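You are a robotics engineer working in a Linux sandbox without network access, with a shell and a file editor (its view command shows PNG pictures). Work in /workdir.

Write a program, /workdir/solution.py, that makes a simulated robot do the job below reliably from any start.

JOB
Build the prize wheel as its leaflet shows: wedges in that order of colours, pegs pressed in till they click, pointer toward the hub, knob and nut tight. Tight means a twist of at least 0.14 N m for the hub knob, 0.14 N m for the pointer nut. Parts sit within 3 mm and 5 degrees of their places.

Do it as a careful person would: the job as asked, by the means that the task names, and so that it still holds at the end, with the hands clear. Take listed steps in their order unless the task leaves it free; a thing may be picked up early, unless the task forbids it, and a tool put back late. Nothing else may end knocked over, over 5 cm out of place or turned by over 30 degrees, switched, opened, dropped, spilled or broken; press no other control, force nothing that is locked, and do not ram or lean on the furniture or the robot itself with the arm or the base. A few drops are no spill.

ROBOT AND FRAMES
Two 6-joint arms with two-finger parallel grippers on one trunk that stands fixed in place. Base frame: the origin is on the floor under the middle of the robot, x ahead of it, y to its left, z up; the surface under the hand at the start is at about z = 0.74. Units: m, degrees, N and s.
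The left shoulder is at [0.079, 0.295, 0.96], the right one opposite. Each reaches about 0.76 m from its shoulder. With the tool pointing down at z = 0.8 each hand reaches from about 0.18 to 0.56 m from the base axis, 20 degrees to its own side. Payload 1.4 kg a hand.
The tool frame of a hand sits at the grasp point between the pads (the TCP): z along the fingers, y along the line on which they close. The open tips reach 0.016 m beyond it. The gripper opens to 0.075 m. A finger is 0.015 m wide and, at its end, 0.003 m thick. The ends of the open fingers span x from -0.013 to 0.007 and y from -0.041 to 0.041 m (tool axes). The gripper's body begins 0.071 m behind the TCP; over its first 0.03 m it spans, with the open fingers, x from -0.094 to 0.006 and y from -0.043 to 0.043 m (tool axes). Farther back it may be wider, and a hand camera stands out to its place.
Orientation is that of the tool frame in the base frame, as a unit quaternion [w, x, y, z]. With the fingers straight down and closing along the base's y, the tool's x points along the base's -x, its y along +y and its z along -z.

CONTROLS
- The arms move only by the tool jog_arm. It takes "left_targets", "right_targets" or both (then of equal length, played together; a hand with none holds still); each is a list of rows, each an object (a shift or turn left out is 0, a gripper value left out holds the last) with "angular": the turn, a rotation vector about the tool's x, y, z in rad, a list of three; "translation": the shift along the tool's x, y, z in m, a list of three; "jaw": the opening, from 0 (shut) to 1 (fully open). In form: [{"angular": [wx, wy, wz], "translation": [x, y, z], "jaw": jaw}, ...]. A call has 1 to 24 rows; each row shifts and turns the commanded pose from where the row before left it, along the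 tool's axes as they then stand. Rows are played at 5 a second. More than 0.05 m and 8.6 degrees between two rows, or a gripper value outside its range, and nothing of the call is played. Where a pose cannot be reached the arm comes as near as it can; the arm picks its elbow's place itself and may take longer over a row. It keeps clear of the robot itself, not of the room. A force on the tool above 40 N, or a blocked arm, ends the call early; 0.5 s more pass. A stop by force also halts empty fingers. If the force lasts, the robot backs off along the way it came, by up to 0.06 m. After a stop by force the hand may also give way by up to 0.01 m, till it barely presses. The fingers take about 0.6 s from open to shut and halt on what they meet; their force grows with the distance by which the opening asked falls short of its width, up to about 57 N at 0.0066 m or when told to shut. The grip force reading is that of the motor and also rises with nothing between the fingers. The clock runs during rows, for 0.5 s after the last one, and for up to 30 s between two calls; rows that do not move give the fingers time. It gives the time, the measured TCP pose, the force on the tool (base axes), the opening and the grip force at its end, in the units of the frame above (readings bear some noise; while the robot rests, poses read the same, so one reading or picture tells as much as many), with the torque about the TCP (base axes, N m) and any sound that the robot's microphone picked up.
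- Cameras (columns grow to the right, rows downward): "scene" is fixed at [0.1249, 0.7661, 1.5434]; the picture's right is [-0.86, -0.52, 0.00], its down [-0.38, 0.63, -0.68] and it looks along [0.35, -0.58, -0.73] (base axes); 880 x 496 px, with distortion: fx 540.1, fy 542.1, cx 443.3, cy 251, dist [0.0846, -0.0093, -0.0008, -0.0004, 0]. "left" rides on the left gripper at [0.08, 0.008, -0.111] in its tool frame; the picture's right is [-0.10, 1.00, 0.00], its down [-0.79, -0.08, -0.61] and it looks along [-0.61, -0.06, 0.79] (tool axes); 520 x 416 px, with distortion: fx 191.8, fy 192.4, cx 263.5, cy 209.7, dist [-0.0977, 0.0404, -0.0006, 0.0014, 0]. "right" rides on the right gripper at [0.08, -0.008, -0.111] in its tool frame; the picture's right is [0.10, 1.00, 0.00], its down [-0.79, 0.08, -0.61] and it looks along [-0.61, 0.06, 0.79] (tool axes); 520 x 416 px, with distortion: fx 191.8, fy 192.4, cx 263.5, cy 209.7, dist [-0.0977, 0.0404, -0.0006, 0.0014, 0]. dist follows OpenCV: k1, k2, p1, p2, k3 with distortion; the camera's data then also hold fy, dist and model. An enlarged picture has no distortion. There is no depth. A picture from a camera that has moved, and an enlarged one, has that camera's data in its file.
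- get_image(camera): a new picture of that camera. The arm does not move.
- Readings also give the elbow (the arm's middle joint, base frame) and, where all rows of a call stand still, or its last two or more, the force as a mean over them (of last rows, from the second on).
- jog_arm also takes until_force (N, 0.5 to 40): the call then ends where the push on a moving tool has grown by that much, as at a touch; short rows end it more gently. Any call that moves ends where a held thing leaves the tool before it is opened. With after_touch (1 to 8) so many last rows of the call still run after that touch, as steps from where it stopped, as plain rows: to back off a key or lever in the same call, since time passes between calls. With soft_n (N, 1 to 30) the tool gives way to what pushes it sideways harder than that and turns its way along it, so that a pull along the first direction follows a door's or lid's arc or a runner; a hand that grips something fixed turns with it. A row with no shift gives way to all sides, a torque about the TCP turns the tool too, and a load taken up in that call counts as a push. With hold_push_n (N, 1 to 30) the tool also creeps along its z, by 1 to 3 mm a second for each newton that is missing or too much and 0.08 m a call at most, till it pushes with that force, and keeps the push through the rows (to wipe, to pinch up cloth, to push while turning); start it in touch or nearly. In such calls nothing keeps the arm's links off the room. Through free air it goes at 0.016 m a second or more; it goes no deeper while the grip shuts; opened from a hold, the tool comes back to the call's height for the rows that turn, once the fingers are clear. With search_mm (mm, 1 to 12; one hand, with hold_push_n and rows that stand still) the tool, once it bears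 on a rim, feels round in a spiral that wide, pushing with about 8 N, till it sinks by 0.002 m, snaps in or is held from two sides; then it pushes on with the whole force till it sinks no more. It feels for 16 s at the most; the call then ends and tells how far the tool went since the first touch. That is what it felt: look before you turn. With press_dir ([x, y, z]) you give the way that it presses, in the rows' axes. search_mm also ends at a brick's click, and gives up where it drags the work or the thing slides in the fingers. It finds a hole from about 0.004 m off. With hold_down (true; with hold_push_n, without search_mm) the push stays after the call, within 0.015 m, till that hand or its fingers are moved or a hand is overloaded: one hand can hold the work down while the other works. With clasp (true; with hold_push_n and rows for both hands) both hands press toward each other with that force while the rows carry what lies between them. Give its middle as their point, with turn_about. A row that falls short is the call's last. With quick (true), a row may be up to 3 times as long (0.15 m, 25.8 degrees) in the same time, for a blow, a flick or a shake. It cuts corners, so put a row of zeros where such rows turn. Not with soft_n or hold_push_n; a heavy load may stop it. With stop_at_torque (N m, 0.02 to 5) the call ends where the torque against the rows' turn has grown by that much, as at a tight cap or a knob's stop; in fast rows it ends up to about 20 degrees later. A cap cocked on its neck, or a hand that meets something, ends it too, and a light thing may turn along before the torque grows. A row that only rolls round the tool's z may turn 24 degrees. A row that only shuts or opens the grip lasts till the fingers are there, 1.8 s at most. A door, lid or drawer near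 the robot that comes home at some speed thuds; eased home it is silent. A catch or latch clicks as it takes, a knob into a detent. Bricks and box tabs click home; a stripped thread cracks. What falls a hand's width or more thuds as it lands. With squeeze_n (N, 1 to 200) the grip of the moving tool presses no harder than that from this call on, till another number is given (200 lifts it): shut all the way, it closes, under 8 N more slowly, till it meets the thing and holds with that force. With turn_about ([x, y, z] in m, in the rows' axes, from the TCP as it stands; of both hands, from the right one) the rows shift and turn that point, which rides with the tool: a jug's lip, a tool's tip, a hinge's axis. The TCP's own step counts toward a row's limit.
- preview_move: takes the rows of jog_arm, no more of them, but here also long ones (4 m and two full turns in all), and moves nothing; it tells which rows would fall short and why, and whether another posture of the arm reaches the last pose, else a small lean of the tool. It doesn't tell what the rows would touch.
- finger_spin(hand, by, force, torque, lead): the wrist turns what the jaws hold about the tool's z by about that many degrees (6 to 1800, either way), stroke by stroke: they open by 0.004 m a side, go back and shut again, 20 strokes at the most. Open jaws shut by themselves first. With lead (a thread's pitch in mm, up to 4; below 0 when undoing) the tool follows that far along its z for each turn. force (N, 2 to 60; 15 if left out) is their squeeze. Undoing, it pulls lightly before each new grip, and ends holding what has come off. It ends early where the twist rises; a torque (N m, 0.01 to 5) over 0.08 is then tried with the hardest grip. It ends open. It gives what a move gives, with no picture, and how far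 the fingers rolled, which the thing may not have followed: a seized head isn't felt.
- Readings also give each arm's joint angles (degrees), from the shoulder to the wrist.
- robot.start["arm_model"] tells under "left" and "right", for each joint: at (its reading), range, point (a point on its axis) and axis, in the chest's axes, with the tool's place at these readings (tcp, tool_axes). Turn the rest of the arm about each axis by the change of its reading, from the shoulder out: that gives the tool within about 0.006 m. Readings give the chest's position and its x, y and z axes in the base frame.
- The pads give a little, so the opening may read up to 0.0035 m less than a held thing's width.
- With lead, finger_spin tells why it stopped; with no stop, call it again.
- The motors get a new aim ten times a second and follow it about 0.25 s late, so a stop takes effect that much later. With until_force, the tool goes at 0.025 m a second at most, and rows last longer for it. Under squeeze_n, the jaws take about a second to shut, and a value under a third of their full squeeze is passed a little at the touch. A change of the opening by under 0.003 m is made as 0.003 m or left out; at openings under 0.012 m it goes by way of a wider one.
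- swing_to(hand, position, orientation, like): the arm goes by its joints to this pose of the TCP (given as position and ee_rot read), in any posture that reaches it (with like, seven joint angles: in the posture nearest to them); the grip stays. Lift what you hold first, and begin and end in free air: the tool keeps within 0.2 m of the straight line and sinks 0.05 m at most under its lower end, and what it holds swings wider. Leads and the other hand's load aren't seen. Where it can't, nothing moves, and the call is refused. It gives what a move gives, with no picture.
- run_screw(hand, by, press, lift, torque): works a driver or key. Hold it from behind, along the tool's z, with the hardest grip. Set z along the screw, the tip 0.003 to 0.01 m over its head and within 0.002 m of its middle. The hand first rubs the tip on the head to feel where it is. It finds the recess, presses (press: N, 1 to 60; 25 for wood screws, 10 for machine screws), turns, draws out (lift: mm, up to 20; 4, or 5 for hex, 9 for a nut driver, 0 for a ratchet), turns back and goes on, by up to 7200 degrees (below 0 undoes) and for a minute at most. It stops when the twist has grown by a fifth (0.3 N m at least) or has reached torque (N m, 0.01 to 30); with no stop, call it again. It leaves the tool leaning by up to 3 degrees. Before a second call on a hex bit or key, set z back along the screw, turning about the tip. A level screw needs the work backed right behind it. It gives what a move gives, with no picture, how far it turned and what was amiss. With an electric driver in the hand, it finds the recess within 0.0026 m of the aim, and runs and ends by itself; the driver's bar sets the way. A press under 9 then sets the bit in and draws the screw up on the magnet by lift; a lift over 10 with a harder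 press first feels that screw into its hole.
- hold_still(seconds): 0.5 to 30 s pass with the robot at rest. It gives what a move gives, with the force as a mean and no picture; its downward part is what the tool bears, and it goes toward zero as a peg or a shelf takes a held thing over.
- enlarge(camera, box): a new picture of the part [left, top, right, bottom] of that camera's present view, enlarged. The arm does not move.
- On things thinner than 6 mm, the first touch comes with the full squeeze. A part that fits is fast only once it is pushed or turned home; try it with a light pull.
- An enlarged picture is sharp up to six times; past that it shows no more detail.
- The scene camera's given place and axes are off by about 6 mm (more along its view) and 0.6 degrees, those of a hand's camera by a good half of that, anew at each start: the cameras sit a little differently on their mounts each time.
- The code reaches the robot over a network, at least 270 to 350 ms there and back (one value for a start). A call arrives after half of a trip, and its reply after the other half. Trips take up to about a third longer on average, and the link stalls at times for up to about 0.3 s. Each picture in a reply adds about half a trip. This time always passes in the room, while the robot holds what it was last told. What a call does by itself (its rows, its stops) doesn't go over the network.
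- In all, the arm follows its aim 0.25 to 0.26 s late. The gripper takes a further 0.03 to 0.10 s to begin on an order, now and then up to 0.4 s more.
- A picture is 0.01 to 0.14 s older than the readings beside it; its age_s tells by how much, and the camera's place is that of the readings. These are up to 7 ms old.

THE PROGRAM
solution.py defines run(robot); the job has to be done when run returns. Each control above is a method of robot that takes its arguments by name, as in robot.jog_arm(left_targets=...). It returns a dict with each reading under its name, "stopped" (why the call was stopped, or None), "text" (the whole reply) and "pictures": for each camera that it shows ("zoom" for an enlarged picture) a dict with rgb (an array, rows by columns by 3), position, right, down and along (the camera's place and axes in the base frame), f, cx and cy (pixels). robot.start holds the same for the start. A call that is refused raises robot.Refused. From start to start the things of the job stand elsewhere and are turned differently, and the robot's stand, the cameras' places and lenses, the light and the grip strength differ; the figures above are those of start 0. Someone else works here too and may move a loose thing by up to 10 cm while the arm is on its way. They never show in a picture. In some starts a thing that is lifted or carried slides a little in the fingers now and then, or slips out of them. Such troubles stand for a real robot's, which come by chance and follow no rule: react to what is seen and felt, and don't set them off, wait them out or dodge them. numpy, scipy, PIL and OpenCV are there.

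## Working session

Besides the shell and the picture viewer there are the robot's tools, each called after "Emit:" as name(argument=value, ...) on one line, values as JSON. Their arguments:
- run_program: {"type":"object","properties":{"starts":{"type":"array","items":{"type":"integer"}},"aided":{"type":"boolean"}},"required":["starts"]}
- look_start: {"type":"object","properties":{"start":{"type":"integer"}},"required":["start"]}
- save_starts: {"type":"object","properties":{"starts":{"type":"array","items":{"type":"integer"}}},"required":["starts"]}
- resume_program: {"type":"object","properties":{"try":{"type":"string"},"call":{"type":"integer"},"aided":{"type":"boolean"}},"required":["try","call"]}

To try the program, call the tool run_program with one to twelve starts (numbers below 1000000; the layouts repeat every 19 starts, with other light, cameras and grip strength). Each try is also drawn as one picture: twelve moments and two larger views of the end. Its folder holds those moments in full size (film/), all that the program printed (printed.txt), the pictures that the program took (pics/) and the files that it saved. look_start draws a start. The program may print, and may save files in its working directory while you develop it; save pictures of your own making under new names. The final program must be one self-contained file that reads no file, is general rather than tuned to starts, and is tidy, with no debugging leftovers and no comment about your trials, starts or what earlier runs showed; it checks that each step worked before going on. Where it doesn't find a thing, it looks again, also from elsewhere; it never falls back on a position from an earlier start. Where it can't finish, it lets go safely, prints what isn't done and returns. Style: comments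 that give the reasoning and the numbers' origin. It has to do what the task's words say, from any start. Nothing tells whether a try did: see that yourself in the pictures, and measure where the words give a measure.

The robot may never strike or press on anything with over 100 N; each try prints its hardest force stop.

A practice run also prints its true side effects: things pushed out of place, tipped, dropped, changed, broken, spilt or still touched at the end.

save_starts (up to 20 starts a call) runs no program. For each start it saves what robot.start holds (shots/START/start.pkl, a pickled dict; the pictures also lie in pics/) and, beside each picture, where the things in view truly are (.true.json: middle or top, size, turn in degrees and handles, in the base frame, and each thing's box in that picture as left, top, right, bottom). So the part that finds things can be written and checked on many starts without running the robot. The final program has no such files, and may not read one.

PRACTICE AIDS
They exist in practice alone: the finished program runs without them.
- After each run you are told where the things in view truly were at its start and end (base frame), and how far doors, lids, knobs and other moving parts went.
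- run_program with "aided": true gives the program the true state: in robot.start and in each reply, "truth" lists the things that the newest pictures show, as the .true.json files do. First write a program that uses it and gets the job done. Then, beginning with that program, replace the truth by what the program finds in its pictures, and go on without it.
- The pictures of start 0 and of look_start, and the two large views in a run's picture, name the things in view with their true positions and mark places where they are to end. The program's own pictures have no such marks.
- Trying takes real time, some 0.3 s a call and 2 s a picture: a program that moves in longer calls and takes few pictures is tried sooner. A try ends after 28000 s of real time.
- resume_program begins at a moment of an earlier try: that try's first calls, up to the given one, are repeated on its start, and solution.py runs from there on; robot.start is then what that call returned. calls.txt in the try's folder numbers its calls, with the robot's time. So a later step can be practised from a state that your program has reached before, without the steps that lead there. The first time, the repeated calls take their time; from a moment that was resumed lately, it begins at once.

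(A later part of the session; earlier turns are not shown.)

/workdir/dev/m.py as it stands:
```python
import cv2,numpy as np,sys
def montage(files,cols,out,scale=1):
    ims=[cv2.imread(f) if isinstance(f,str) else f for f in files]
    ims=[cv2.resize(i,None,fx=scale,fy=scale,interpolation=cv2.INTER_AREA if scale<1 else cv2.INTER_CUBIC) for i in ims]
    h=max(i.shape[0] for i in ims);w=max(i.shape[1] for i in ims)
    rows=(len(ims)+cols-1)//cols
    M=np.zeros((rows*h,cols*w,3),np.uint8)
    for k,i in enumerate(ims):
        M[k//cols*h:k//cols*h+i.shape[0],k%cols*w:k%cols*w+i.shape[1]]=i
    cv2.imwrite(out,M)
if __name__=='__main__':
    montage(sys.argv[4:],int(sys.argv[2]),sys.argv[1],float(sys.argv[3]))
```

```bash
cd /workdir; cat dev/src/60_plan.py dev/src/62_model.py
```

```text
# ---------------------------------------------------------------------------------------------
# Choosing the arm, the grip and, where one grip will not do, a spot to put the part down between
# ---------------------------------------------------------------------------------------------

# The tool's pose and the part's width as the open fingers come down, and when they have closed.
Grip = collections.namedtuple("Grip", "approach span hold width")
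Leg = collections.namedtuple("Leg", "cost part arm grip goal final")
NO_LEG = Leg(np.inf, None, None, None, None, False)
OPENINGS = np.array([9, 4]) * MM     # room beside each finger: as liked, and the least
REGRIP_COST, ROUGH_COST = 2.5, 2.5   # in the units of strain()
STROKE = turn(2, -np.linspace(0, 52, 9) * DEG)


def opened(width, room):
    return np.minimum(width + 2 * room, FULL_GAP)


def strain(arm, tools, rise=0.03):
    """How awkward it is to bring the tool down to each pose from this high; inf if impossible."""
    q = arm.chain.joints(tools)
    slack = np.minimum(arm.slack(q), arm.slack(arm.chain.joints(shift(z=rise) @ tools)) + 2 * DEG)
    tilt, bend = np.pi - lean_of(tools), q[..., 2] - arm.chain.crook
    cost = (0.4 * (tilt / (30 * DEG)) ** 2 + 3 * np.maximum(1 - slack / (16 * DEG), 0) ** 2
            + 0.15 * q[..., 5] ** 2 + 0.3 * q[..., 4] ** 2)
    # A nearly straight elbow has no reach left to correct with, and its friction reads as a great force.
    cost += 4 * np.maximum(1 - (bend - LEAST_BEND) / (26 * DEG), 0) ** 2
    for bad in arm.shunned:
        cost += 1.5 * np.exp(-(length(q - bad) / (25 * DEG)) ** 2)
    return np.where(slack > 3 * DEG, cost, np.inf)


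def crowding(obstacles, tools, widths, wanted):
    """What the neighbours add to the cost of the wanted tool poses, with the fingers opened."""
    cost, widths = np.full(wanted.shape, np.inf), np.broadcast_to(widths, wanted.shape)
    for width in np.unique(widths[wanted]):
        these = wanted & (widths == width)
        _, first, back = np.unique(tools[these].round(4) + 0.0, axis=0, return_index=True, return_inverse=True)
        poses, extra = tools[these][first], np.full(len(first), np.inf)
        for price, room, ease in ((0, OPENINGS[0], 1), (0.7, OPENINGS[1], 1), (2, OPENINGS[1], 0)):
            left = np.nonzero(np.isinf(extra))[0]
            for batch in np.array_split(left, len(left) // 200 + 1):
                extra[batch[obstacles.clears(poses[batch], opened(width, room), ease)]] = price
        cost[these] = extra[back]
    return cost


def grip_costs(arms, obstacles, grips, poses, rise=0.03):
    """By arm, pose of the part and grip. Without obstacles, only the reach counts."""
    tools = poses[:, None] @ grips.tools
    cost = np.array([strain(arm, tools, rise) for arm in arms])
    if obstacles is not None:
        cost += crowding(obstacles, tools, grips.widths, np.isfinite(cost).any(0))
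    return cost


def stroke_costs(arms, obstacles, grips, poses, rise=0.03):
    """Like grip_costs, for turning the part clockwise from straight above. An elbow that is nearly
    straight would drag the stand about with the least error."""
    costs = [grip_costs(arms, obstacles, grips, poses @ step, rise) for step in STROKE[[0, 4, -1]]]
    tools = poses[:, None] @ grips.tools
    bend = np.array([arm.chain.joints(poses[:, None] @ STROKE[[0, -1], None, None] @ grips.tools)[..., 2].min(0)
                     - arm.chain.crook for arm in arms])
    stiff = 8 * np.maximum(1 - bend / (65 * DEG), 0) ** 2
    return np.where(lean_of(tools) > 179 * DEG, np.max(costs, axis=0) + stiff, np.inf)


def cheapest(costs):
    return np.unravel_index(costs.argmin(), costs.shape)


def best_of(legs):
    return min(legs, key=lambda leg: leg.cost, default=NO_LEG)


def free_spots(arms, room, part, lie):
    """Poses on the table where the part could lie like this, with their costs. room: map of the free radius."""
    lies = turn(2, np.arange(0, 360, 20 if part.period or abs(lie[2, 2]) < 0.99 else 360) * DEG) @ lie
    places, points = at_height(CELLS[::5, ::5][room[::5, ::5] > 14 * MM], 0.0), skin(part.shape.solids, 14 * MM)
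    spare = np.transpose([room[cell_of(places[:, None] + carry(lie, points))].min(1) for lie in lies])
    cost = np.where(spare > 7 * MM, 2 * np.maximum(1 - spare / 0.045, 0) ** 2, np.inf)
    cost += 1.5 * apart(places, place_of(part.pose))[:, None]
    # Some spots are for the left hand's reach, some for the right's, some for both.
    far = np.array([np.maximum(apart(places, arm.chain.base) - 0.45, 0) for arm in arms])
    keep = np.zeros(len(places), bool)
    for beyond in (far[0], far[1], far.max(0)):
        rank = cost.min(1) + 12 * beyond
        for _ in range(14):
            keep[rank.argmin()] = True
            rank[apart(places, places[rank.argmin()]) < 25 * MM] = np.inf
    place, lie = np.nonzero(keep[:, None] & np.isfinite(cost))
    return upright(places[place]) @ lies[lie], cost[place, lie]


def by_way_of_spot(arms, around, obstacles, spots, part, rough, finish, limit):
    """The cheapest move, below this limit, to a spot from which the part can go on.

    around and obstacles are what is in the way where it is taken and where it is put down.
    """
    rest, (poses, prices) = part.rest, spots
    reaching, holding = (rest.rough, rest.squared) if rough else (rest.firm, rest.firm)
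    start = grip_costs(arms, around, reaching, part.pose[None]) + REGRIP_COST + rough * ROUGH_COST
    usable = np.nonzero(np.isfinite(start).any((0, 1)))[0]
    if start.min() + finish.min() >= limit:
        return NO_LEG
    start, held = start[..., usable], Grips(holding.tools[usable], holding.widths[usable])

    def costs(obstacles, these):
        down = start + grip_costs(arms, obstacles, held, poses[these])
        up = grip_costs(arms, obstacles, rest.firm, poses[these])
        # If need be, it is put down once more on the way.
        onward = np.minimum((up + finish).min((0, 2)), up.min((0, 2)) + finish.min() + 3 * REGRIP_COST)
        return down + (onward + prices[these])[:, None]

    best, bounds = NO_LEG, costs(None, slice(None)).min((0, 2))
    for tried, k in enumerate(np.argsort(bounds)):
        if bounds[k] >= min(best.cost, limit) - 0.002 * tried:
            break
        total = costs(obstacles, [k])
        if total.min() < min(best.cost, limit):
            side, _, grip = cheapest(total)
            best = Leg(total.min(), part, arms[side], grip_of(reaching, holding, usable[grip]), poses[k], False)
    return best


def grip_of(reaching, holding, k):
    return Grip(reaching.tools[k], reaching.widths[k], holding.tools[k], holding.widths[k])
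# ---------------------------------------------------------------------------------------------
# The state of the work
# ---------------------------------------------------------------------------------------------

# The leaflet's steps, in their order.
STEPS = [["stand"], ["bearing"], ["disc"], [colour + " wedge" for colour in WEDGE_COLOURS],
         [f"peg {k + 1}" for k in range(6)], ["collar"], ["knob"], ["post"], ["pointer"], ["nut"]]
HOLE_RADIUS = 62 * MM
SPINS = turn(2, np.arange(0, 360, 15) * DEG)
# Where each part sits on the stand, and how far above that it slips onto its shaft or into its hole.
SEATS = {"bearing": (0, 20.8, 63.7), "disc": (0, 32.8, 51.7), "collar": (0, 64.8, 19.7), "knob": (0, 74.8, 9.7),
         "post": (ROD_X, 20.3, 79.7), "pointer": (ROD_X, 80.3, 19.7), "nut": (ROD_X, 90.3, 9.7)}
WEDGE_SEAT, WEDGE_ENTRY, PEG_SEAT, PEG_ENTRY = 12 * MM, 12 * MM, 3 * MM, 21 * MM    # over the disc's underside
PEG_PROUD = 8.5 * MM    # a peg drops only until its tip meets the narrow hole in the disc


class Bench:
    """Where everything is believed to be."""

    def __init__(self, arms):
        self.arms, self.parts = arms, kit()
        self.stand, self.disc = self.parts["stand"], self.parts["disc"]
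        self.inside, self.fixtures = None, np.zeros(MAP_SIZE, np.float32)
        self.floor = 0.0

    def placed(self, but=()):
        return [part for part in self.parts.values() if part.pose is not None and part not in but]

    def lost(self):
        return [part for part in self.parts.values() if part.pose is None]

    def due(self):
        """The parts that are left of the first step that is not done."""
        left = ([self.parts[name] for name in step if not self.parts[name].done] for step in STEPS)
        return next(filter(None, left), [])

    def obstacles(self, but=()):
        return Obstacles(self.fixtures, self.placed(but))

    def room(self, obstacles):
        """For each cell, how far it is to the next thing or to the table's edge."""
        free = scipy.ndimage.distance_transform_edt(obstacles.heights == 0) * CELL
        return np.minimum(free, self.inside - 10 * MM)

    def shelf(self, height):
        """The cells within reach where a part or the rack has a top about this high."""
        tops = [plan_of(part.shape, part.pose) for part in self.placed()]
        tops.append(RACK_TOP * np.isclose(self.fixtures, RACK_TOP + 1 * MM))
        near = np.min([apart(CELLS, arm.chain.base) for arm in self.arms], axis=0) < 0.7
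        return near & (np.abs(np.array(tops) - height) < 2.5 * MM).any(0)

    def wheel(self):
        return [part for part in self.placed() if part.fitted and part.shape in (DISC, WEDGE, PEG)]

    def assembly(self):
        return [self.stand] + [part for part in self.placed([self.stand]) if part.fitted]

    def height_of(self, part):
        """Of the stand, or of the disc on it, as first measured from many sides."""
        return self.floor + (SEATS["disc"][1] * MM if part is self.disc else 0.0)

    def move_together(self, parts, pose):
        """Puts the first of these parts at pose, and the others with it."""
        change = pose @ inverse(parts[0].pose)
        for part in parts:
            part.pose = change @ part.pose

    def fixed(self):
        return [part for part in self.assembly() if part not in self.wheel()]

    def move_on_axle(self, parts, pose):
        """The wheel and the stand turn each by itself, but share the axle."""
        self.move_together(parts, pose)
        for group in (self.wheel(), self.fixed()):
            if group and group[0] is not parts[0]:
                self.move_together(group, shift(*(place_of(pose) - place_of(group[0].pose))[:2]) @ group[0].pose)

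    def seats(self, part):
        """The poses in which the part is where it belongs, and its way down to them."""
        if part.shape is WEDGE:
            first = next((other for other in self.wheel() if other.shape is WEDGE), None)
            if first is None:
                return self.free_holes(WEDGE) @ shift(z=WEDGE_SEAT), WEDGE_ENTRY
            onward = WEDGE_COLOURS.index(part.colour) - WEDGE_COLOURS.index(first.colour)
            slot = np.rint(yaw_of(inverse(self.disc.pose) @ first.pose) / (60 * DEG)) + onward
            return (self.disc.pose @ turn(2, slot * 60 * DEG) @ shift(HOLE_RADIUS, 0, WEDGE_SEAT))[None], WEDGE_ENTRY
        if part.shape is PEG:
            return (self.free_holes(PEG)[:, None] @ shift(z=PEG_SEAT) @ SPINS).reshape(-1, 4, 4), PEG_ENTRY
        x, z, entry = np.array(SEATS[part.name]) * MM
        # The pointer's tip is on its -x, where the hub is; the disc may have any turn.
        return self.stand.pose @ shift(x, 0, z) @ (SPINS[:1] if part.shape is POINTER else SPINS), entry

    def seat_under(self, part):
        """Of a wedge or peg that is on the wheel."""
        slot = np.rint(np.arctan2(*place_of(inverse(self.disc.pose) @ part.pose)[1::-1]) / (60 * DEG))
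        seat = self.disc.pose @ turn(2, slot * 60 * DEG) @ shift(HOLE_RADIUS)
        if part.shape is WEDGE:
            return seat @ shift(z=WEDGE_SEAT)
        return seat @ shift(z=PEG_SEAT) @ turn(2, yaw_of(inverse(seat) @ part.pose))

    def free_holes(self, shape):
        holes = self.disc.pose @ turn(2, np.arange(6) * 60 * DEG) @ shift(HOLE_RADIUS)
        filled = [place_of(part.pose) for part in self.wheel() if part.shape is shape]
        return np.array([hole for hole in holes if all(apart(place_of(hole), f) > 0.02 for f in filled)])

    def pick_cost(self, part, obstacles):
        firm, rough = (grip_costs(self.arms, obstacles, grips, part.pose[None]).min()
                       for grips in (part.rest.firm, part.rest.rough))
        return min(firm, rough + ROUGH_COST)

    def seat_costs(self, part, obstacles):
        """The grip_costs of getting the part into each of its seats."""
        goals, entry = self.seats(part)
        if part.shape in (KNOB, NUT):
            return stroke_costs(self.arms, obstacles, part.rest.firm, goals, entry + 0.02)
        if part.shape is PEG:
            pressing = grip_costs(self.arms, obstacles, PEG_HEAD, goals[::len(SPINS)]).min((0, 2))
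            return (grip_costs(self.arms, obstacles, part.rest.firm, shift(z=PEG_PROUD + 1 * MM) @ goals, 0.03)
                    + 0.5 * np.repeat(pressing, len(SPINS))[:, None])
        return grip_costs(self.arms, obstacles, part.rest.firm, goals, entry + 0.02)

    def detour(self, part, finish, reserved=0.0, limit=np.inf):
        """A move to a spot on the table. finish: the costs, by arm and firm grip, of what is to follow."""
        if part.rest.hanging:    # it would not stand on the table
            return NO_LEG
        around, obstacles = self.obstacles([part]), Obstacles(np.maximum(self.fixtures, reserved), self.placed([part]))
        spots, best = free_spots(self.arms, self.room(obstacles), part, part.rest.pose), NO_LEG
        for rough in (False, True):
            best = best_of([best, by_way_of_spot(self.arms, around, obstacles, spots, part, rough,
                                                 finish.min(1, keepdims=True), min(best.cost, limit))])
        return best

    def plan(self, parts):
        """The next move that brings one of these parts nearer to its seat."""
        legs, costs = [], []
        for part in parts:
            obstacles, firm = self.obstacles([part]), part.rest.firm
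            start = grip_costs(self.arms, obstacles, firm, part.pose[None])
            if part.rest.toppled:    # as it is round, its first grip stands for all
                goals, prices = free_spots(self.arms, self.room(obstacles), part, part.tipped_over)
                first = Grips(firm.tools[:1], firm.widths[:1])
                finish = grip_costs(self.arms, obstacles, first, goals) + prices[:, None]
            else:
                goals, finish = self.seats(part)[0], self.seat_costs(part, obstacles)
            side, goal, grip = cheapest(start + finish)
            goal = goals[goal] @ firm.tools[0] @ inverse(firm.tools[grip]) if part.rest.toppled else goals[goal]
            legs.append(Leg((start + finish).min(), part, self.arms[side], grip_of(firm, firm, grip), goal,
                            not part.rest.toppled))
            costs.append((start.min() + finish.min() + REGRIP_COST, finish))
        for part, (bound, finish) in zip(parts, costs):
            limit = best_of(legs).cost
            if np.isfinite(finish.min()) and (bound < limit or limit > finish.min() + REGRIP_COST + ROUGH_COST):
                legs.append(self.detour(part, finish, limit=limit))
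        return best_of(legs)

    def handier_turn(self, part):
        """The turn of the wheel that makes an awkward seat on it easy to get at; else 0."""
        home, angles, costs = self.disc.pose, np.array(sorted(range(-150, 181, 30), key=abs)) * DEG, []
        for angle in angles:
            price = bool(angle) * (1.2 + abs(angle) / np.pi)
            if price < min(costs, default=np.inf) - 1:
                self.move_together(self.wheel(), home @ turn(2, angle))
                costs.append(self.seat_costs(part, self.obstacles([part])).min() + price)
        self.move_together(self.wheel(), home)
        note('turn costs', np.array(costs))  # dev
        return angles[np.argmin(costs)]

    def choose_site(self, stuck):
        """A pose for the stand where knob and nut can be turned from straight above, the table it
        needs on the way and there, and the parts that lie on that; the stuck ones have to stay."""
        home, loose = self.stand.pose, self.placed([self.stand])
        corners = carry(home, mirrored(STAND_PLATE, 0) * MM)
        edge = along_lines(corners, np.roll(corners, 1, 0), 4 * MM)[0]
        moves = at_height(np.mgrid[-0.24:0.01:0.01, -0.12:0.125:0.01].reshape(2, -1).T, 0.0)
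        sites = upright(moves) @ home
        cost = np.zeros(len(sites))
        for name in ("knob", "nut"):
            x, z, _ = np.array(SEATS[name]) * MM
            cost += stroke_costs(self.arms, None, TURNING, sites @ shift(x, 0, z)).min((0, 2))
        cost += 8 * np.maximum(np.max([apart(place_of(sites), arm.chain.base) for arm in self.arms], 0) - 0.5, 0)
        swept = edge + moves[:, None, None] * np.linspace(0, 1, 25)[:, None, None]
        cost[(grown(self.fixtures, 6 * MM)[cell_of(swept[:, 2:])] > 0).any((1, 2))] = np.inf
        cost[self.inside[cell_of(swept[:, -1])].min(1) < 6 * MM] = np.inf
        in_way = []
        for part in loose:
            away = scipy.ndimage.distance_transform_edt(plan_of(part.shape, part.pose) == 0) * CELL
            near = away[cell_of(swept)].min(2)
            in_way.append((near[:, 2:].min(1) < 7 * MM) | (near[:, -1] < 14 * MM)
                          | (away[cell_of(place_of(sites))] < 0.09))
            cost[in_way[-1]] += np.inf if part in stuck else 0.3 + 5 * part.shape.size
        k = cost.argmin()
        if np.isinf(cost[k]):
            raise Trouble("there is no place for the stand within reach")
        # The way there and the finished wheel are kept free.
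        reserved = np.max([plan_of(STAND, upright(moves[k] * share) @ home) for share in np.linspace(0, 1, 9)], 0)
        reserved = np.maximum(np.minimum(reserved, 0.02), plan_of(FINISHED, sites[k]))
        blocking = [part for part, blocks in zip(loose, in_way) if blocks[k]]
        for part in loose:    # what the wheel would shut in has to go too
            if part not in blocking + stuck:
                others = self.placed([part, self.stand, self.disc, *blocking])
                wheel = plan_of(STAND if part.shape in (BEARING, DISC) else FINISHED, sites[k])
                then = self.pick_cost(part, Obstacles(np.maximum(self.fixtures, wheel), others))
                if then > 3 and then > self.pick_cost(part, Obstacles(self.fixtures, others)) + 2:
                    blocking.append(part)
        return sites[k], reserved, blocking

    def plan_aside(self, part, site, reserved):
        """A move that gets the part out of the way, to where it is handy for the stand at this site."""
        # What matters of its seat is about where it is and which way up.
        goals = site @ shift(ROD_X * MM * (part.name in ("post", "pointer", "nut")), 0, 0.06) @ SPINS
        finish = grip_costs(self.arms, None, part.rest.firm, goals[:1] if part.shape is POINTER else goals)
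        return self.detour(part, np.minimum(finish, 12), reserved)

    def plan_access(self, part, site, reserved):
        """A move that takes a neighbour away from where the hand has to be to take this part."""
        loose, grips = self.placed([part, *self.assembly()]), part.rest.rough
        costs = grip_costs(self.arms, self.obstacles([part, *loose]), grips, part.pose[None]).min((0, 1))
        usable = np.nonzero(np.isfinite(costs))[0]
        tools, widths = part.pose @ grips.tools[usable], grips.widths[usable]
        blocks = np.array([crowding(Obstacles(0 * self.fixtures, [other]), tools, widths, usable >= 0) == np.inf
                           for other in loose]).reshape(len(loose), len(usable))
        for k in np.argsort(costs[usable] + 5 * blocks.sum(0))[:6]:
            hand = Shape(hand_shape(round(opened(widths[k], OPENINGS[0]) / MM)).solids + HAND_BACK)
            lane = np.maximum(reserved, np.minimum(plan_of(hand, tools[k]), 1 * MM))
            leg = best_of(self.plan_aside(other, site, lane) for other in itertools.compress(loose, blocks[:, k]))
            if leg.part:
                return leg
        return NO_LEG
```

```bash
cd /workdir; cat dev/src/50_find.py; cat dev/spy.py dev/full.py dev/x1.py dev/drop2.py
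```

```text
# ---------------------------------------------------------------------------------------------
# Finding the parts: colours voted into a map of the table, then shapes fitted to the best views
# ---------------------------------------------------------------------------------------------

CELL = 2 * MM
MAP_CORNER, MAP_SIZE = np.array([0.16, -0.6]), (372, 652)    # all that either arm can reach
CELLS = MAP_CORNER + (np.moveaxis(np.indices(MAP_SIZE), 0, -1) + 0.5) * CELL

# Shades as logarithms of ratios to the table's own colour, which takes out exposure and colour
# cast: brightness, red over green, blue over green.
SHADES = {"table": [(0.1, 0, 0), (-0.1, 0, 0), (-0.38, -0.01, 0)],
          "other": [(0.12, 0.14, -0.08), (-0.3, 0.14, -0.08), (0.3, 0.25, -0.18)],
          "white": [(0.6, 0.11, -0.02), (0.35, 0.1, 0.02), (0.1, 0.1, 0.05)],
          "black": [(-1.05, 0.06, 0.05), (-0.55, 0.09, 0.05)],
          "navy": [(-0.1, -0.02, 0.3), (-0.75, -0.11, 0.4)],
          "red": [(0, 0.6, 0), (-0.5, 0.8, 0)],
          "orange": [(0.2, 0.42, -0.42), (-0.1, 0.55, -0.65)],
          "yellow": [(0.25, 0.15, -0.5), (0, 0.24, -0.85), (-0.3, 0.25, -0.55)],
          "green": [(0.1, -0.32, -0.3), (-0.4, -0.5, -0.45)],
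          "blue": [(0.22, -0.26, 0.32), (-0.3, -0.4, 0.42)],
          "purple": [(0.2, 0.28, 0.42), (-0.3, 0.42, 0.62)]}
COLOURS = list(SHADES)
UNSEEN = len(COLOURS)


def at_height(places, height):
    return np.concatenate([places[..., :2], np.broadcast_to(height, places.shape[:-1])[..., None]], -1)


def cell_of(points):
    index = np.floor((points[..., :2] - MAP_CORNER) / CELL).astype(int)
    return np.clip(index[..., 0], 0, MAP_SIZE[0] - 1), np.clip(index[..., 1], 0, MAP_SIZE[1] - 1)


def grown(image, margin):
    """Each cell takes the largest value within margin of it."""
    width = 2 * int(round(margin / CELL)) + 1
    disc = length(np.moveaxis(np.indices((width, width)) - width // 2, 0, -1)) <= width / 2 - 0.2
    return cv2.dilate(image.astype(np.float32), disc.astype(np.uint8)).astype(image.dtype)


def silhouette(picture, solids, pose, depth=np.inf):
    """Of the solids, from their tops down to this depth."""
    mask = np.zeros(picture.rgb.shape[:2], np.uint8)
    for corners in (carry(pose, solid.corners) for solid in solids):
        pixels = np.clip(picture.project(corners[corners[:, 2] > corners[:, 2].max() - depth]), -5000, 5000)
        cv2.fillConvexPoly(mask, cv2.convexHull(np.rint(pixels).astype(np.int32)), 1)
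    return mask


def shades_of(picture):
    tone = np.log(cv2.GaussianBlur(picture.rgb.astype(np.float32), (0, 0), 0.6) + 12)
    return np.dstack([tone.mean(2), tone[..., 0] - tone[..., 1], tone[..., 2] - tone[..., 1]])


def table_shade(pictures):
    """The table's colour in one camera: most of the middle of the work area is bare table."""
    middle, seen = at_height(np.mgrid[0.4:0.65:0.01, -0.25:0.5:0.01].reshape(2, -1).T, 0.0), []
    for picture in pictures:
        pixels = picture.project(middle)
        columns, rows = pixels[picture.shows(pixels)].astype(int).T
        seen.append(shades_of(picture)[rows, columns])
    return np.median(np.vstack(seen), axis=0)


def colour_labels(picture):
    """The number of each pixel's colour; UNSEEN where the hand is in the way."""
    shade = shades_of(picture) - picture.arm.table_shade
    hand = cv2.dilate(silhouette(picture, picture.hand.solids, picture.tool), np.ones((7, 7))) > 0
    bare = (length(shade[..., 1:]) < 0.04) & ~hand
    if bare.mean() > 0.03:    # the exposure changes from picture to picture
        shade[..., 0] -= np.median(shade[bare, 0])
    weight = np.float32([0.3, 1, 1])    # light and shadow change the brightness most
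    shades = np.float32([s for colour in COLOURS for s in SHADES[colour]]) * weight
    number = np.repeat(np.arange(UNSEEN, dtype=np.uint8), [len(SHADES[colour]) for colour in COLOURS])
    return np.where(hand, UNSEEN, number[(2 * (shade * weight) @ shades.T - (shades ** 2).sum(1)).argmax(2)])


def colour_shares(pictures, height, blanked=()):
    """For each colour and cell, the share of the views that show that colour at this height.

    The blanked parts are left out of the pictures, with what they hide.
    """
    coarse = at_height(cv2.resize(CELLS, None, fx=0.25, fy=0.25, interpolation=cv2.INTER_AREA), height)
    votes, cells = np.zeros((UNSEEN + 1, *MAP_SIZE), np.float32), np.indices(MAP_SIZE)
    for picture in pictures:
        sight = coarse - place_of(picture.pose)
        ahead = unit(sight) @ picture.pose[:3, 2] > 0.3
        # Near and steep views count most: they are sharp, and little hides in them.
        weight = ahead * np.maximum(-unit(sight)[..., 2], 0) ** 2 / length(sight)
        fine = cv2.resize(np.dstack([picture.project(coarse), weight]).astype(np.float32), MAP_SIZE[::-1])
        blank = np.zeros(picture.labels.shape, np.uint8)
        for part in blanked:
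            blank |= silhouette(picture, part.shape.solids, part.pose)
        labels = np.where(cv2.dilate(blank, np.ones((5, 5))), UNSEEN, picture.labels)
        label = cv2.remap(labels, fine[..., 0], fine[..., 1], cv2.INTER_NEAREST, borderValue=UNSEEN)
        votes[label, cells[0], cells[1]] += fine[..., 2]
    return votes[:UNSEEN] / np.maximum(votes[:UNSEEN].sum(0), 1e-6)


def plan_of(shape, pose, corner=MAP_CORNER, size=MAP_SIZE):
    """Height of a shape over each cell, 0 beside it."""
    plan = np.zeros(size, np.float32)
    for corners in sorted((carry(pose, solid.corners) for solid in shape.solids), key=lambda c: c[:, 2].max()):
        outline = np.rint(((corners[:, 1::-1] - corner[::-1]) / CELL - 0.5) * 16).astype(np.int32)
        cv2.fillConvexPoly(plan, cv2.convexHull(outline), float(corners[:, 2].max()), shift=4)
    return plan


def likely_poses(share, inland, part, rest, floor, count):
    """The best matches of the part's plan in a map of its colour. inland: distance to the floor."""
    period = part.period if rest.upright else 360 * DEG
    yaws = np.arange(0, period or DEG, 10 * DEG)
    half = int(length(carry(rest.pose, part.shape.corners)[:, :2]).max() / CELL) + 5
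    stencils = []
    for yaw in yaws:
        plan = plan_of(part.shape, turn(2, yaw) @ rest.pose, np.full(2, -(half + 0.5) * CELL), (2 * half + 1,) * 2) > 0
        border = grown(plan, 7 * MM) & ~grown(plan, 2 * MM)
        stencils.append(np.float32(plan / plan.sum() - 1.2 * border / border.sum()))
    # What is printed on the leaflet has no bare table near it.
    allowed = inland < scipy.ndimage.distance_transform_edt(plan).max() * CELL + 12 * MM
    blobs, found = scipy.ndimage.label((share > 0.25) & allowed)[0], []
    padded = np.pad(share, 2 * half)
    for rows, columns in scipy.ndimage.find_objects(blobs):
        if share[rows, columns].sum() > 0.25 * plan.sum():
            window = padded[rows.start + half:rows.stop + 3 * half, columns.start + half:columns.stop + 3 * half]
            scores = np.array([cv2.matchTemplate(window, s, cv2.TM_CCORR) for s in stencils]) * allowed[rows, columns]
            for _ in range(count):
                k, *cell = np.unravel_index(scores.argmax(), scores.shape)
                place = CELLS[rows, columns][tuple(cell)]
                found.append((scores.max(), upright(np.r_[place, floor], yaws[k]) @ rest.pose))
                # The plan of a stubby thing on its side leaves in doubt which way it points.
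                alike = np.abs(wrap(yaws - yaws[k])) < (45 if rest.toppled else 360) * DEG
                scores[alike] *= apart(CELLS[rows, columns], place) > max(0.3 * part.shape.size, 12 * MM)
    return [pose for score, pose in sorted(found, key=lambda find: -find[0])[:count] if score > 0.18]


def spread_of(lean, yaw, level, height):
    """Covariance of a pose from its uncertainties in degrees and millimetres."""
    return np.diag(np.r_[lean * DEG, lean * DEG, yaw * DEG, level * MM, level * MM, height * MM] ** 2)


def best_views(pictures, shape, pose, count):
    """The pictures that show most of the shape, from different sides."""
    points = carry(pose, shape.corners[::len(shape.corners) // 30 + 1])
    worth = []
    for picture in pictures:
        pixels = picture.project(points)
        columns, rows = pixels[picture.shows(pixels, 6)].astype(int).T
        share = (picture.labels[rows, columns] != UNSEEN).sum() / len(points)
        worth.append(share ** 3 * cv2.contourArea(cv2.convexHull(np.float32(np.clip(pixels, -999, 999)))) ** 0.25)
    sights, worth, chosen = unit(np.array([place_of(p.pose) for p in pictures]) - points.mean(0)), np.array(worth), []
    worth *= np.sqrt(np.maximum(sights[:, 2], 0))
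    while len(chosen) < count and worth.max() > 0:
        chosen.append(worth.argmax())
        worth *= np.minimum(length(sights - sights[chosen[-1]]) / 0.5, 1) ** 0.5
    return [pictures[k] for k in chosen]


def fit_to_views(pictures, shape, pose, spread, screens=()):
    """Pose and its covariance after a Kalman update by each picture, and their mean quality."""
    wobble, qualities = spread_of(0.1, 0.1, 0.6, 0.6), []    # of a calibrated camera
    for picture in pictures:
        seen = observe(picture, shape, pose, spread + wobble, [(picture.hand, picture.tool), *screens])
        qualities.append(seen.quality)
        if seen.quality > 0.3:
            gain = spread @ inverse(spread + wobble)
            left = inverse(seen.information + inverse(spread + wobble))
            pose = nudged(pose, gain @ difference(seen.pose, pose))
            spread = spread - gain @ (spread + wobble - left) @ gain.T
    return pose, spread, np.mean(qualities) if qualities else 0.0


def colour_fit(pictures, shape, pose, colour):
    """From 0 to 1: how far this colour fills the shape in the pictures, and ends at its outline."""
    counts = np.zeros((2, 2))
    for picture in pictures:
        # The bearing's bright steel is white where it faces up; its sides mirror the table.
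        mask = silhouette(picture, shape.solids, pose, 8 * MM if shape is BEARING else np.inf)
        reach = int(2 * MM * picture.focal[0] / length(place_of(pose) - place_of(picture.pose))) + 1
        near, far = (cv2.dilate(mask, np.ones((3, 3)), iterations=k * reach) for k in (1, 2))
        for count, zone in zip(counts, (mask > 0, far > near)):
            labels = picture.labels[zone]
            count += (labels == COLOURS.index(colour)).sum(), (labels != UNSEEN).sum()
    inside, outside = counts[:, 0] / np.maximum(counts[:, 1], 1)
    return np.sqrt(inside) * (1 - outside)


def is_taken(part, pose, others):
    """Whether the part would lie in another one, or so near one of its colour that it may be the same."""
    core = carry(pose, part.shape.corners.mean(0)[None])
    return any(other.shape.distance(carry(inverse(other.pose), core))[0]
               < (6 if other.colour == part.colour else 4) * MM for other in others)


class Plan:
    """The colours of what lies on a floor at this height, give or take doubt millimetres.

    shelf is a map of where there is such a floor; for the table, the pictures tell that.
    """

    def __init__(self, pictures, floor=0.0, doubt=2.0, shelf=None):
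        self.pictures, self.floor, self.doubt = pictures, floor, doubt
        self.shares = functools.lru_cache()(lambda height: colour_shares(pictures, floor + height * MM))
        self.inland = scipy.ndimage.distance_transform_edt(self.shares(3)[0] < 0.4 if shelf is None else ~shelf) * CELL

    def candidates(self, part, count, known):
        """Where such a part may be, as (merit, pose, rest), best first."""
        shape, finds, colour = part.shape, [], COLOURS.index(part.colour)
        free = np.all([plan_of(other.shape, other.pose) < self.floor + 3 * MM for other in known], axis=0)
        for rest in part.rests:
            if rest.hanging and self.floor != RACK_TOP or rest.toppled and not part.lost_at:
                continue
            # In slanting views a part hides the table behind it; only its plan has its colour at two heights.
            heights = [[(3, 10), (10, 16)], [(10,), (28,)]][shape is BEARING][rest.toppled]
            share = free * np.min([self.shares(height)[colour] for height in heights], axis=0)
            yaw = 20 if shape is DISC or rest.toppled else 0.4 / max(shape.size, 0.05)
            spread = spread_of(5 if self.floor else 0.7, yaw, 2.5, self.doubt)
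            for pose in likely_poses(share, self.inland, part, rest, self.floor, count + 4):
                views = [] if is_taken(part, pose, known) else best_views(self.pictures, shape, pose, 3)
                if colour_fit(views, shape, pose, part.colour) > 0.35:
                    pose, _, quality = fit_to_views(views, shape, pose, spread, [(FLOOR, pose @ inverse(rest.pose))])
                    finds.append((quality * colour_fit(views, shape, pose, part.colour), pose, rest))
        return sorted(finds, key=lambda find: -find[0])


def level(arms, pictures, parts):
    """Moves the frame so that the table is at z = 0, going by the parts that lie on it."""
    feet = np.array([place_of(part.footing) for part in parts if part.pose is not None])
    rows, weight = np.c_[np.ones(len(feet)), feet[:, :2] - [0.5, 0]], np.ones(len(feet))
    for _ in range(5):    # the last term: the robot's stand leans by a degree at most
        plane = np.linalg.solve(rows.T @ (rows * weight[:, None]) + np.diag([0, 1, 1]) * (MM / DEG) ** 2,
                                rows.T @ (weight * feet[:, 2]))
        weight = 1 / (1 + ((feet[:, 2] - rows @ plane) / (1.5 * MM)) ** 2)
    correction = shift(0.5) @ rigid([-plane[2], plane[1], 0], [0, 0, -plane[0]]) @ shift(-0.5)
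    for arm in arms:
        arm.reseat(correction)
    for thing in pictures + [part for part in parts if part.pose is not None]:
        thing.pose = correction @ thing.pose
    for picture in pictures:
        picture.tool = correction @ picture.tool
import pickle, time, os
np.set_printoptions(suppress=True, precision=3, linewidth=220)
class Spy:
    """dev wrapper: counts calls"""
    def __init__(s, robot, n=0):
        s.robot = robot; s.start = robot.start; s.Refused = robot.Refused; s.n = n; s.truth = None; s.spent = 0
    def __getattr__(s, name):
        if name.startswith('__') or name == 'robot': raise AttributeError(name)
        f = getattr(s.robot, name)
        def call(**kw):
            s.n += 1; t = time.time()
            if 'inject' in DEV and name == 'jog_arm':
                k, gap = DEV.pop('inject'); rows = next(v for u, v in kw.items() if u.endswith('targets')); rows[min(k, len(rows) - 1)]['jaw'] = float(min(gap / FULL_GAP, 1))
            r = f(**kw); s.spent += time.time() - t
            if 'truth' in r: s.truth = r['truth']; log_truth(r['truth'])
            return r
        return call
    def __getstate__(s): return {'n': s.n, 'start': s.start, 'spent': s.spent}
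    def __setstate__(s, d): s.__dict__.update(d)
SEEN = []; T0 = time.time()
def log_truth(t):
    t = t['things'] if isinstance(t, dict) else t; out = []; first = not SEEN
    for o in t:
        v = np.r_[np.array(o['centre']) * 1000 - [0, 0, 740], o.get('yaw', 0), o.get('tilt', 0)]; name = o['name'].split()[-1]
        if name in ('bearing', 'collar', 'post') or (name == 'peg' and v[4] < 20): v[3] = 0
        near = [k for k, (n, u) in enumerate(SEEN) if n == name and np.abs(u - v)[:3].max() < 8]
        if near and (np.abs(SEEN[near[-1]][1] - v) <= [2, 2, 1, 2, 1]).all(): continue
        for k in near[::-1]: SEEN.pop(k)
        SEEN.append((name, v)); out.append('%s(%d,%d,%d y%d t%d)' % (name, *np.rint(v)))
    job = DEV.get('job'); held = job and job.load and job.load.part.name.split()[-1 if 'wedge' in job.load.part.name else 0]
    if out: note('T', *out, level=1 + (first or len(out) == 1 and out[0].split('(')[0] == held))
class _P(pickle.Pickler):
    def reducer_override(s, o):
        if isinstance(o, type) and o.__name__ in globals() and globals()[o.__name__] is o: return (eval, ('NAMES[%r]' % o.__name__,))
        return NotImplemented
def save(name, obj):
    with open(name, 'wb') as f: _P(f).dump(obj)
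def load(name):
    import builtins; builtins.NAMES = globals()
    with open(name, 'rb') as f: return pickle.load(f)
def survey_of(s):
    import glob
    r, arms, P = load(glob.glob(f'/workdir/runs/01[456]_start{s}/survey.pkl')[0])
    for a in arms: a.command = a.chain.seat @ a.command
    for p in P: p.locate(p.joints - p.motors - p.play - p.arm.bend(p.motors))
    return r, arms, P
DEV = {'level': 1, 'n': 0, 'pics': [], 'robot': None, 'ck': 0}
def fmt(v):
    if isinstance(v, (float, np.floating)): return '%.2f' % v
    if isinstance(v, np.ndarray): return '[' + ' '.join('%.1f' % u for u in v.ravel()) + ']'
    return str(v)
def note(*a, level=1):
    if level > 1: a = ('~', *a)
    line = '#%d ' % (DEV['robot'].n if DEV['robot'] else 0) + ' '.join(map(fmt, a))
    with open('log.txt', 'a') as f: f.write(line + '\n')
def show(picture, name, shape, before, seen, merit):
    d = difference(seen.pose, before)
    note(name, 'q', seen.quality, 'merit', float(merit), d[:3] / DEG, d[3:] / MM)
    im = picture.rgb.copy()
    for u, v in drawn_lines(picture, shape, seen.pose, [(picture.hand, picture.tool)])[0]: cv2.circle(im, (int(u * 16), int(v * 16)), 12, (0, 255, 0), -1, cv2.LINE_AA, 4)
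    n = DEV['robot'].n
    cv2.putText(im, '%d %s %.2f' % (n, name, seen.quality), (4, 20), 0, .7, (255, 255, 0), 2)
    os.makedirs('fits', exist_ok=True); cv2.imwrite('fits/%04d.jpg' % n, im[:, :, ::-1])
def checkpoint(job):
    for a in job.arms: a.reply = None
    os.makedirs('ck', exist_ok=True); B = job.bench
    state = dict(arms=[{k: v for k, v in a.__dict__.items() if k not in ('robot', 'lens')} for a in job.arms], arm=job.arms.index(job.arm),
                 parts={k: (p.pose, p.rests.index(p.rest), p.fitted, {u: v for u, v in p.__dict__.items() if u not in ('name', 'shape', 'colour', 'period', 'rests', 'rest', 'pose', 'fitted')}) for k, p in B.parts.items()},
                 bench={k: (v.astype(np.float16) if getattr(v, 'dtype', None) in (np.float32, np.float64) and v.shape == MAP_SIZE else v) for k, v in B.__dict__.items() if k not in ('arms', 'parts', 'stand', 'disc')},
                 load=job.load and (job.load.part.name, *job.load[1:]), lens=[{k: v for k, v in a.lens.items() if k != 'rgb'} for a in job.arms],
                 rest={k: v for k, v in job.__dict__.items() if k not in ('arms', 'arm', 'bench', 'load')})
    save('ck/%d.pkl' % DEV['robot'].n, state); note('CHECKPOINT')
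def restore(robot, run, n):
    s = load(f'/workdir/runs/{run}/ck/{n}.pkl'); robot = DEV['robot'] = Spy(robot, n)
    job = Job.__new__(Job); job.arms = []; DEV['job'] = job; job.unsure = job.shaken = False; job.__dict__.update(s['rest'])
    for d, lens in zip(s['arms'], s['lens']):
        a = Arm.__new__(Arm); a.__dict__.update(d); a.robot = robot; a.heard = ''; a.shunned = d.get('shunned', []); a.tip = d.get('tip', np.zeros(3)); a.trim = a.trim * ('tip' in d); a.lens = dict(lens, rgb=np.zeros((416, 520, 3), np.uint8)); job.arms.append(a)
    job.arm = job.arms[s['arm']]; B = job.bench = Bench(job.arms)
    B.__dict__.update({k: (v.astype(np.float32) if getattr(v, 'dtype', None) == np.float16 else v) for k, v in s['bench'].items()})
    for k, (pose, rest, fitted, more) in s['parts'].items(): p = B.parts[k]; p.pose, p.rest, p.fitted = pose, p.rests[rest], fitted; p.__dict__.update(more)
    job.load = s['load'] and Load(B.parts[s['load'][0]], *s['load'][1:])
    return job
def after_survey(robot, s):
    old, arms, P = survey_of(s); robot = DEV['robot'] = Spy(robot, old.n)
    for a in arms: a.robot = robot; a.tip = np.zeros(3); a.heard = ''; a.shunned = []
    job = Job.__new__(Job); job.arms = arms; job.arm = arms[1]; job.load = None; DEV['job'] = job; job.unsure = job.shaken = False; job.bench = Bench(arms)
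    job.take_stock(P); checkpoint(job)
    return job
def verdict():
    t = DEV['robot'].truth
    if not t: return
    t = t['things'] if isinstance(t, dict) else t; by = collections.defaultdict(list)
    for o in t: by[o['name'].split()[-1]].append(o)
    if not by['stand'] or not by['disc']: return
    S, D = by['stand'][0], by['disc'][0]; out = []
    for k, v in by.items():
        out.append(k + ' ' + ' '.join('%d/%d/%d' % (np.rint(apart(o['centre'], D['centre']) / MM), np.rint(o['centre'][2] * 1000 - 740), o.get('tilt', 0)) + ('y%d' % wrap(o['yaw'] - S['yaw'], 60 if k == 'wedge' else 360) if k in ('wedge', 'pointer') else '') for o in v))
    note('VERDICT', '; '.join(out))
def run(robot):
    import traceback
    try: main(robot)
    except Exception: note(traceback.format_exc()[-900:]); print('failed')
    verdict(); note('END', 'real', time.time() - T0)
def main(robot):
    robot = DEV['robot'] = Spy(robot); job = DEV['job'] = Job(robot)
    job.build(); job.retire()
def main(robot):
    job = restore(robot, '048_start38', 1129); self = job; bench = job.bench; part = bench.parts['nut']
    part.pose = shift(z=3 * MM) @ bench.seats(part)[0][0]
    costs = stroke_costs(self.arms, bench.obstacles([part]), part.rest.firm, part.pose[None])[:, 0]
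    hold, width, gap = self.hover_over(part, part.rest.firm, costs)
    arm = self.arm
    self.sight_seat(part, place_of(part.pose))
    tools = shift(z=3 * MM) @ bench.seats(part)[0][0] @ STROKE @ hold
    self.reach_for(part, tools[0], gap)
    for k in range(1, 46):
        self.close_on(part, width, CLUTCH / width)
        d0 = difference(arm.pose, tools[0])
        arm.follow(tools)
        d = difference(arm.pose, tools[-1]); m = arm.moment[2]; lag = (arm.chain.joints(arm.command) - arm.motors) / DEG
        arm.take_reading(job.arm.robot.jog_arm(**{arm.side + '_targets': [{}] * 5}))
        note('stroke', k, 'before', d0[3:] / MM, 'after', d[3:] / MM, 'yaw %.2f' % (d[2] / DEG), 'lag5 %.2f' % lag[5], 'Mz %.0f' % (m * 1000), 'still Mz %.0f yaw %.2f' % (arm.moment[2] * 1000, difference(arm.pose, tools[-1])[2] / DEG), 'gap', arm.gap / MM)
        self.return_stroke(tools, gap)
START = int(os.getcwd().split('start')[-1].split('/')[0]) if 'start' in os.getcwd() else 0
RNG = np.random.default_rng(START); DEV['count'] = collections.Counter()
_advance = Job.advance
def topple(job, part):
    bench = job.bench; firm = part.rest.firm; DEV['count'][part.name] += 1
    tilt = (np.pi - lean_of(firm.tools)) * np.sign(np.cross(firm.tools[:, :3, 1], firm.tools[:, :3, 2])[:, 2] + 1e-9)
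    signed = np.array([t for _ in range(len(firm.tools) // len(TILTS)) for t in TILTS])
    costs = grip_costs(job.arms, bench.obstacles([part]), firm, part.pose[None])[:, 0] + 0.1 * (signed + 28)
    side, k = cheapest(costs)
    if np.isinf(costs.min()): return job.carry_out(bench.plan_aside(part, bench.stand.pose, 0.0))
    job.use(job.arms[side]); job.take(part, grip_of(firm, firm, k)); arm = job.arm
    room = bench.room(bench.obstacles()); d = apart(CELLS, arm.chain.base)
    score = np.minimum(room, 0.09) - 0.5 * np.abs(d - 0.47) + 0.002 * RNG.random(MAP_SIZE) - (np.abs(CELLS[..., 1] - 0.1) > 0.35)
    spot = CELLS[np.unravel_index(score.argmax(), MAP_SIZE)]; heading = np.arctan2(*(spot - arm.chain.base[:2])[::-1]) + RNG.uniform(-1, 1)
    job.travel(hand_pose(np.r_[spot, RNG.uniform(0.035, 0.06) + 0.03 * (part.shape is POST)], heading, RNG.uniform(50, 62) * DEG))
    note('TOPPLE', part.name, signed[k], place_of(arm.pose) / MM)
    arm.grip(0.06); arm.glide(shift(z=HOVER) @ arm.pose); arm.grip(0.0)
    raise Trouble('dev drop %d' % DEV['robot'].n)
def advance(self):
    bench = self.bench
    if not bench.stand.fitted or self.unsure or any(not p.sought for p in bench.lost()): return _advance(self)
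    if time.time() - T0 > 2300: return False
    names = ['knob', 'nut', 'collar', 'bearing', 'post']; names = names[START % 5:] + names[:START % 5]
    parts = [p for p in map(bench.parts.get, names) if p.pose is not None and not p.fitted]
    down = [p for p in parts if p.rest is not p.rests[0]]
    if down: self.work_on(down[:1])
    elif parts: topple(self, min(parts, key=lambda p: DEV['count'][p.name]))
    return bool(parts)
def main(robot):
    global MISHAPS, MOVES
    robot = DEV['robot'] = Spy(robot); job = DEV['job'] = Job(robot)
    if START >= 100: Job.advance = advance; MISHAPS = 999; MOVES = 400
    job.build(); job.retire()
```

```bash
cd /workdir; ls; ls tries | tail -40; cat dev/t6.py; cat dev/f.sh dev/g.sh; cat dev/lib.py
```

```text
dev
pics
runs
shots
solution.py
start0
import glob,re
for run in sorted(glob.glob('/workdir/runs/04[4-8]_start??')):
    L=open(run+'/log.txt').read().splitlines(); cur=None; out={}
    for l in L:
        m=re.search(r'HOVER (knob|nut) (\w+) ([\d.]+)',l)
        if m: cur=m.group(1); out.setdefault(cur,[]).append('|'+m.group(2)[0]+m.group(3))
        m=re.search(r'stroke (\d+) \[(.*?)\] gap ([\d.]+) Mz (-?\d+)',l)
        if m and 'first' not in l:
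            k=int(m.group(1)); e=list(map(float,m.group(2).split()))
            if k>=39 or k in(10,25): out[cur].append('%d:%d/%.0f'%(k,int(m.group(4))//10,(e[0]**2+e[1]**2)**.5))
        if ' tighten ' in l: v=l.split('[')[1].strip(']').split(); out[cur].append('T%d(%s)'%(len(v),v[-1].split('.')[0]))
        if 'TROUBLE' in l and cur and 'left the' in l: out[cur].append('LEFT')
        m=re.search(r'sight (stand|disc).*\] \[(.*)\]',l)
        if m and cur and out[cur][-1][0]=='T': out[cur].append('drift['+m.group(2)+']')
    for k,v in out.items(): print(run[-6:],k,' '.join(v)[:170])
awk -F'[# ]' -v a=$2 -v b=$3 '!/^#/ || ($2>=a && $2<=b)' /workdir/runs/$1*/log.txt | grep -v "change in\|glide\|travel\|~ settle\|TEXT\|HEARD/STOP None\|turn costs${4:+\|$4}" | sed 's/ merit 0.00//; s/ trim.*//; s/; the commanded.*//' | cut -c1-${W:-150}
grep -v "~ \|CHECKPOINT\|settle\|lower\|change in\|HEARD\|reach \|travel\|relocate\|SITE\|turn costs" /workdir/runs/$1/log.txt | sed 's/ merit 0.00//; s/ cost / /; s/ width.*//; s/\(stand\|disc\|wedge\|peg\|pointer\)([^)]*)//g' | grep -v " T *$" | awk -v a=$2 -v b=${3:-9999} '{k=substr($1,2)+0} k>=a && k<=b' | cut -c1-${W:-110}
import glob,pickle,sys,json,time
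for _f in sorted(glob.glob('/workdir/dev/src/*.py')): exec(compile(open(_f).read(),_f,'exec'))
sys.path.insert(0,'/workdir/dev')
from m import montage
np.set_printoptions(suppress=True,precision=3,linewidth=200)
class Fake:
    def __init__(s,start): s.start=start
def mkpic(arm,raw,play,gap=0.075):
    p=Picture(raw,None);p.arm,p.play,p.gap=arm,play,gap
    p.motors=arm.chain.joints(camera_pose(raw)@inverse(arm.chain.mount));p.locate();return p
exec(open('/workdir/dev/spy.py').read())
def sheet(ims,cols,f='dev/a.png',size=(520,417)):
    ims=[cv2.resize(np.ascontiguousarray(i),size,interpolation=cv2.INTER_AREA)[:,:,::-1] for i in ims]
    while len(ims)%cols: ims.append(ims[0]*0)
    cv2.imwrite(f,np.vstack([np.hstack(ims[i:i+cols]) for i in range(0,len(ims),cols)]))
def rectify(p,o,u,v,x0,x1,y0,y1,k=10,grid=5):
    X,Y=np.meshgrid(np.arange(x0*k,x1*k)/k,np.arange(y1*k,y0*k,-1)/k)
    px=p.project(np.array(o)+(X[...,None]*np.array(u)+Y[...,None]*np.array(v))*MM).astype(np.float32)
    im=cv2.remap(p.rgb,px[...,0],px[...,1],cv2.INTER_CUBIC);ov=im.copy()
    for x in range(int(np.ceil(x0/grid))*grid,x1,grid):
        cv2.line(ov,(int((x-x0)*k),0),(int((x-x0)*k),9999),(0,255,255) if x else (255,0,255),1)
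        if x%(2*grid)==0: cv2.putText(im,str(x),(int((x-x0)*k)+2,12),0,.4,(255,255,0),1);cv2.putText(ov,str(x),(int((x-x0)*k)+2,12),0,.4,(255,255,0),1)
    for y in range(int(np.ceil(y0/grid))*grid,y1,grid):
        cv2.line(ov,(0,int((y1-y)*k)),(9999,int((y1-y)*k)),(0,255,255) if y else (255,0,255),1)
        if y%(2*grid)==0: cv2.putText(im,str(y),(2,int((y1-y)*k)-2),0,.4,(255,255,0),1);cv2.putText(ov,str(y),(2,int((y1-y)*k)-2),0,.4,(255,255,0),1)
    return cv2.addWeighted(im,.65,ov,.35,0)
def side(p,o,*a,**k):
    d=np.array(o)-place_of(p.pose);u=unit(np.cross(d,UP));return rectify(p,o,u,UP,*a,**k)
def top(p,o,yaw,*a,**k):
    c,s=np.cos(yaw*DEG),np.sin(yaw*DEG);return rectify(p,o,[c,s,0],[-s,c,0],*a,**k)
def pack(ims,W=2000,f='dev/a.png'):
    out=np.zeros((4000,W,3),np.uint8);x=y=h=0
    for i in ims:
        if x+i.shape[1]>W: x=0;y+=h+4;h=0
        out[y:y+i.shape[0],x:x+i.shape[1]]=i;x+=i.shape[1]+4;h=max(h,i.shape[0])
    cv2.imwrite(f,out[:y+h,:,::-1])
def overlay(p,items,screens=(),k=1):
    im=cv2.resize(p.rgb,None,fx=k,fy=k,interpolation=cv2.INTER_CUBIC).copy()
    for (shape,pose),col in zip(items,itertools.cycle([(0,255,0),(255,0,255),(0,255,255),(255,255,0)])):
        for u,v in drawn_lines(p,shape,pose,screens)[0]: cv2.circle(im,(int(((u+.5)*k-.5)*16),int(((v+.5)*k-.5)*16)),10,col,-1,cv2.LINE_AA,4)
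    return im
def sd(rot,yaw,xy,z): return np.diag(np.r_[rot*DEG,rot*DEG,yaw*DEG,xy*MM,xy*MM,z*MM]**2)
def judge(arms,verbose=True):
    obs=load('/workdir/dev/obs.pkl');E=[];X=[]
    for k,p,rel,c,tr in obs:
        p.arm=arms[SIDES.index(p.arm.side)];p.locate();T=p.pose@rel;E.append(carry(T,c[None])[0]-tr);X.append(tr)
    E=np.array(E);X=np.array(X);A=np.concatenate([-cross_matrix(X-X.mean(0)),np.tile(np.eye(3),(len(X),1,1))],2).reshape(-1,6)
    w=np.linalg.lstsq(A,E.ravel(),rcond=None)[0];R=(E.ravel()-A@w).reshape(-1,3)
    if verbose:
        for o,r in zip(obs,R): print('  %-8s'%o[0],np.round(r/MM,1),np.round(o[1].joints/DEG))
    print('rigid',w[:3]/DEG,w[3:]/MM,'rms',R.std(0)/MM)

def truth_of(s):
    t=json.load(open(f'/workdir/shots/{s}/pics/000_scene.true.json'))['things']
    for c in('left','right'):
        t+=[o for o in json.load(open(f'/workdir/shots/{s}/pics/000_{c}.true.json'))['things'] if all(o['centre']!=u['centre'] for u in t)]
    return t
def pic_of(job, run, n):
    f=glob.glob(f'/workdir/runs/{run}/pics/{n:03d}_*.png')[0]; raw=json.load(open(f[:-3]+'json')); raw['rgb']=cv2.imread(f)[:,:,::-1].copy()
    best=None
    for arm in job.arms:
        p=Picture(raw,None); p.arm,p.play,p.gap=arm,arm.play*0,0.075
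        p.motors=arm.chain.joints(arm.chain.seat@camera_pose(raw)@inverse(arm.chain.mount)); p.locate()
        side=f.split('_')[-1][:-4]
        d=apart(arm.chain.base,raw['position'])
        if best is None or d<best[0]: best=(d,p)
    return best[1]
class R:
    start=None; Refused=RuntimeError
PAL=np.uint8([(90,120,100),(200,160,110),(255,255,255),(0,0,0),(20,20,120),(255,0,0),(255,140,0),(255,255,0),(0,200,0),(0,140,255),(160,0,200),(60,60,60)])
def call_pics(job,run,a,b):
    ns=sorted(set(int(f.split('/')[-1].split('_')[0]) for f in glob.glob(f'/workdir/runs/{run}/pics/*.png'))-{0})
    calls=[int(l.split()[0]) for l in open(f'/workdir/runs/{run}/calls.txt') if 'enlarge' in l or 'get_image' in l]
    out=[]
    for c,n in zip(calls,ns):
        if a<=c<=b:
            log=[l for l in open(f'/workdir/runs/{run}/log.txt') if ' travel ' in l and int(l.split()[0][1:])<c]
            arm=job.arms['right' in log[-1]]
            f=glob.glob(f'/workdir/runs/{run}/pics/{n:03d}_*.png')[0]; raw=json.load(open(f[:-3]+'json')); raw['rgb']=cv2.imread(f)[:,:,::-1].copy()
            p=Picture(raw,None); p.arm,p.play,p.gap,p.call=arm,arm.play*0,0.075,c
            p.motors=arm.chain.joints(arm.chain.seat@camera_pose(raw)@inverse(arm.chain.mount)); p.locate(); out.append(p)
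    return out
def ck_before(run,n):
    import os
    return restore(R,run,max(k for k in (int(f[:-4]) for f in os.listdir(f'/workdir/runs/{run}/ck')) if k<=n))
def crop(p,point,r=0.035,im=None):
    c=p.project(np.array(point)[None])[0]; h=int(r*p.focal[0]/length(point-place_of(p.pose)))
    return cv2.resize(cv2.getRectSubPix(np.ascontiguousarray(p.rgb if im is None else im),(2*h,2*h),tuple(map(float,c))),(210,210),interpolation=cv2.INTER_CUBIC)ls: cannot access 'tries': No such file or directory
```

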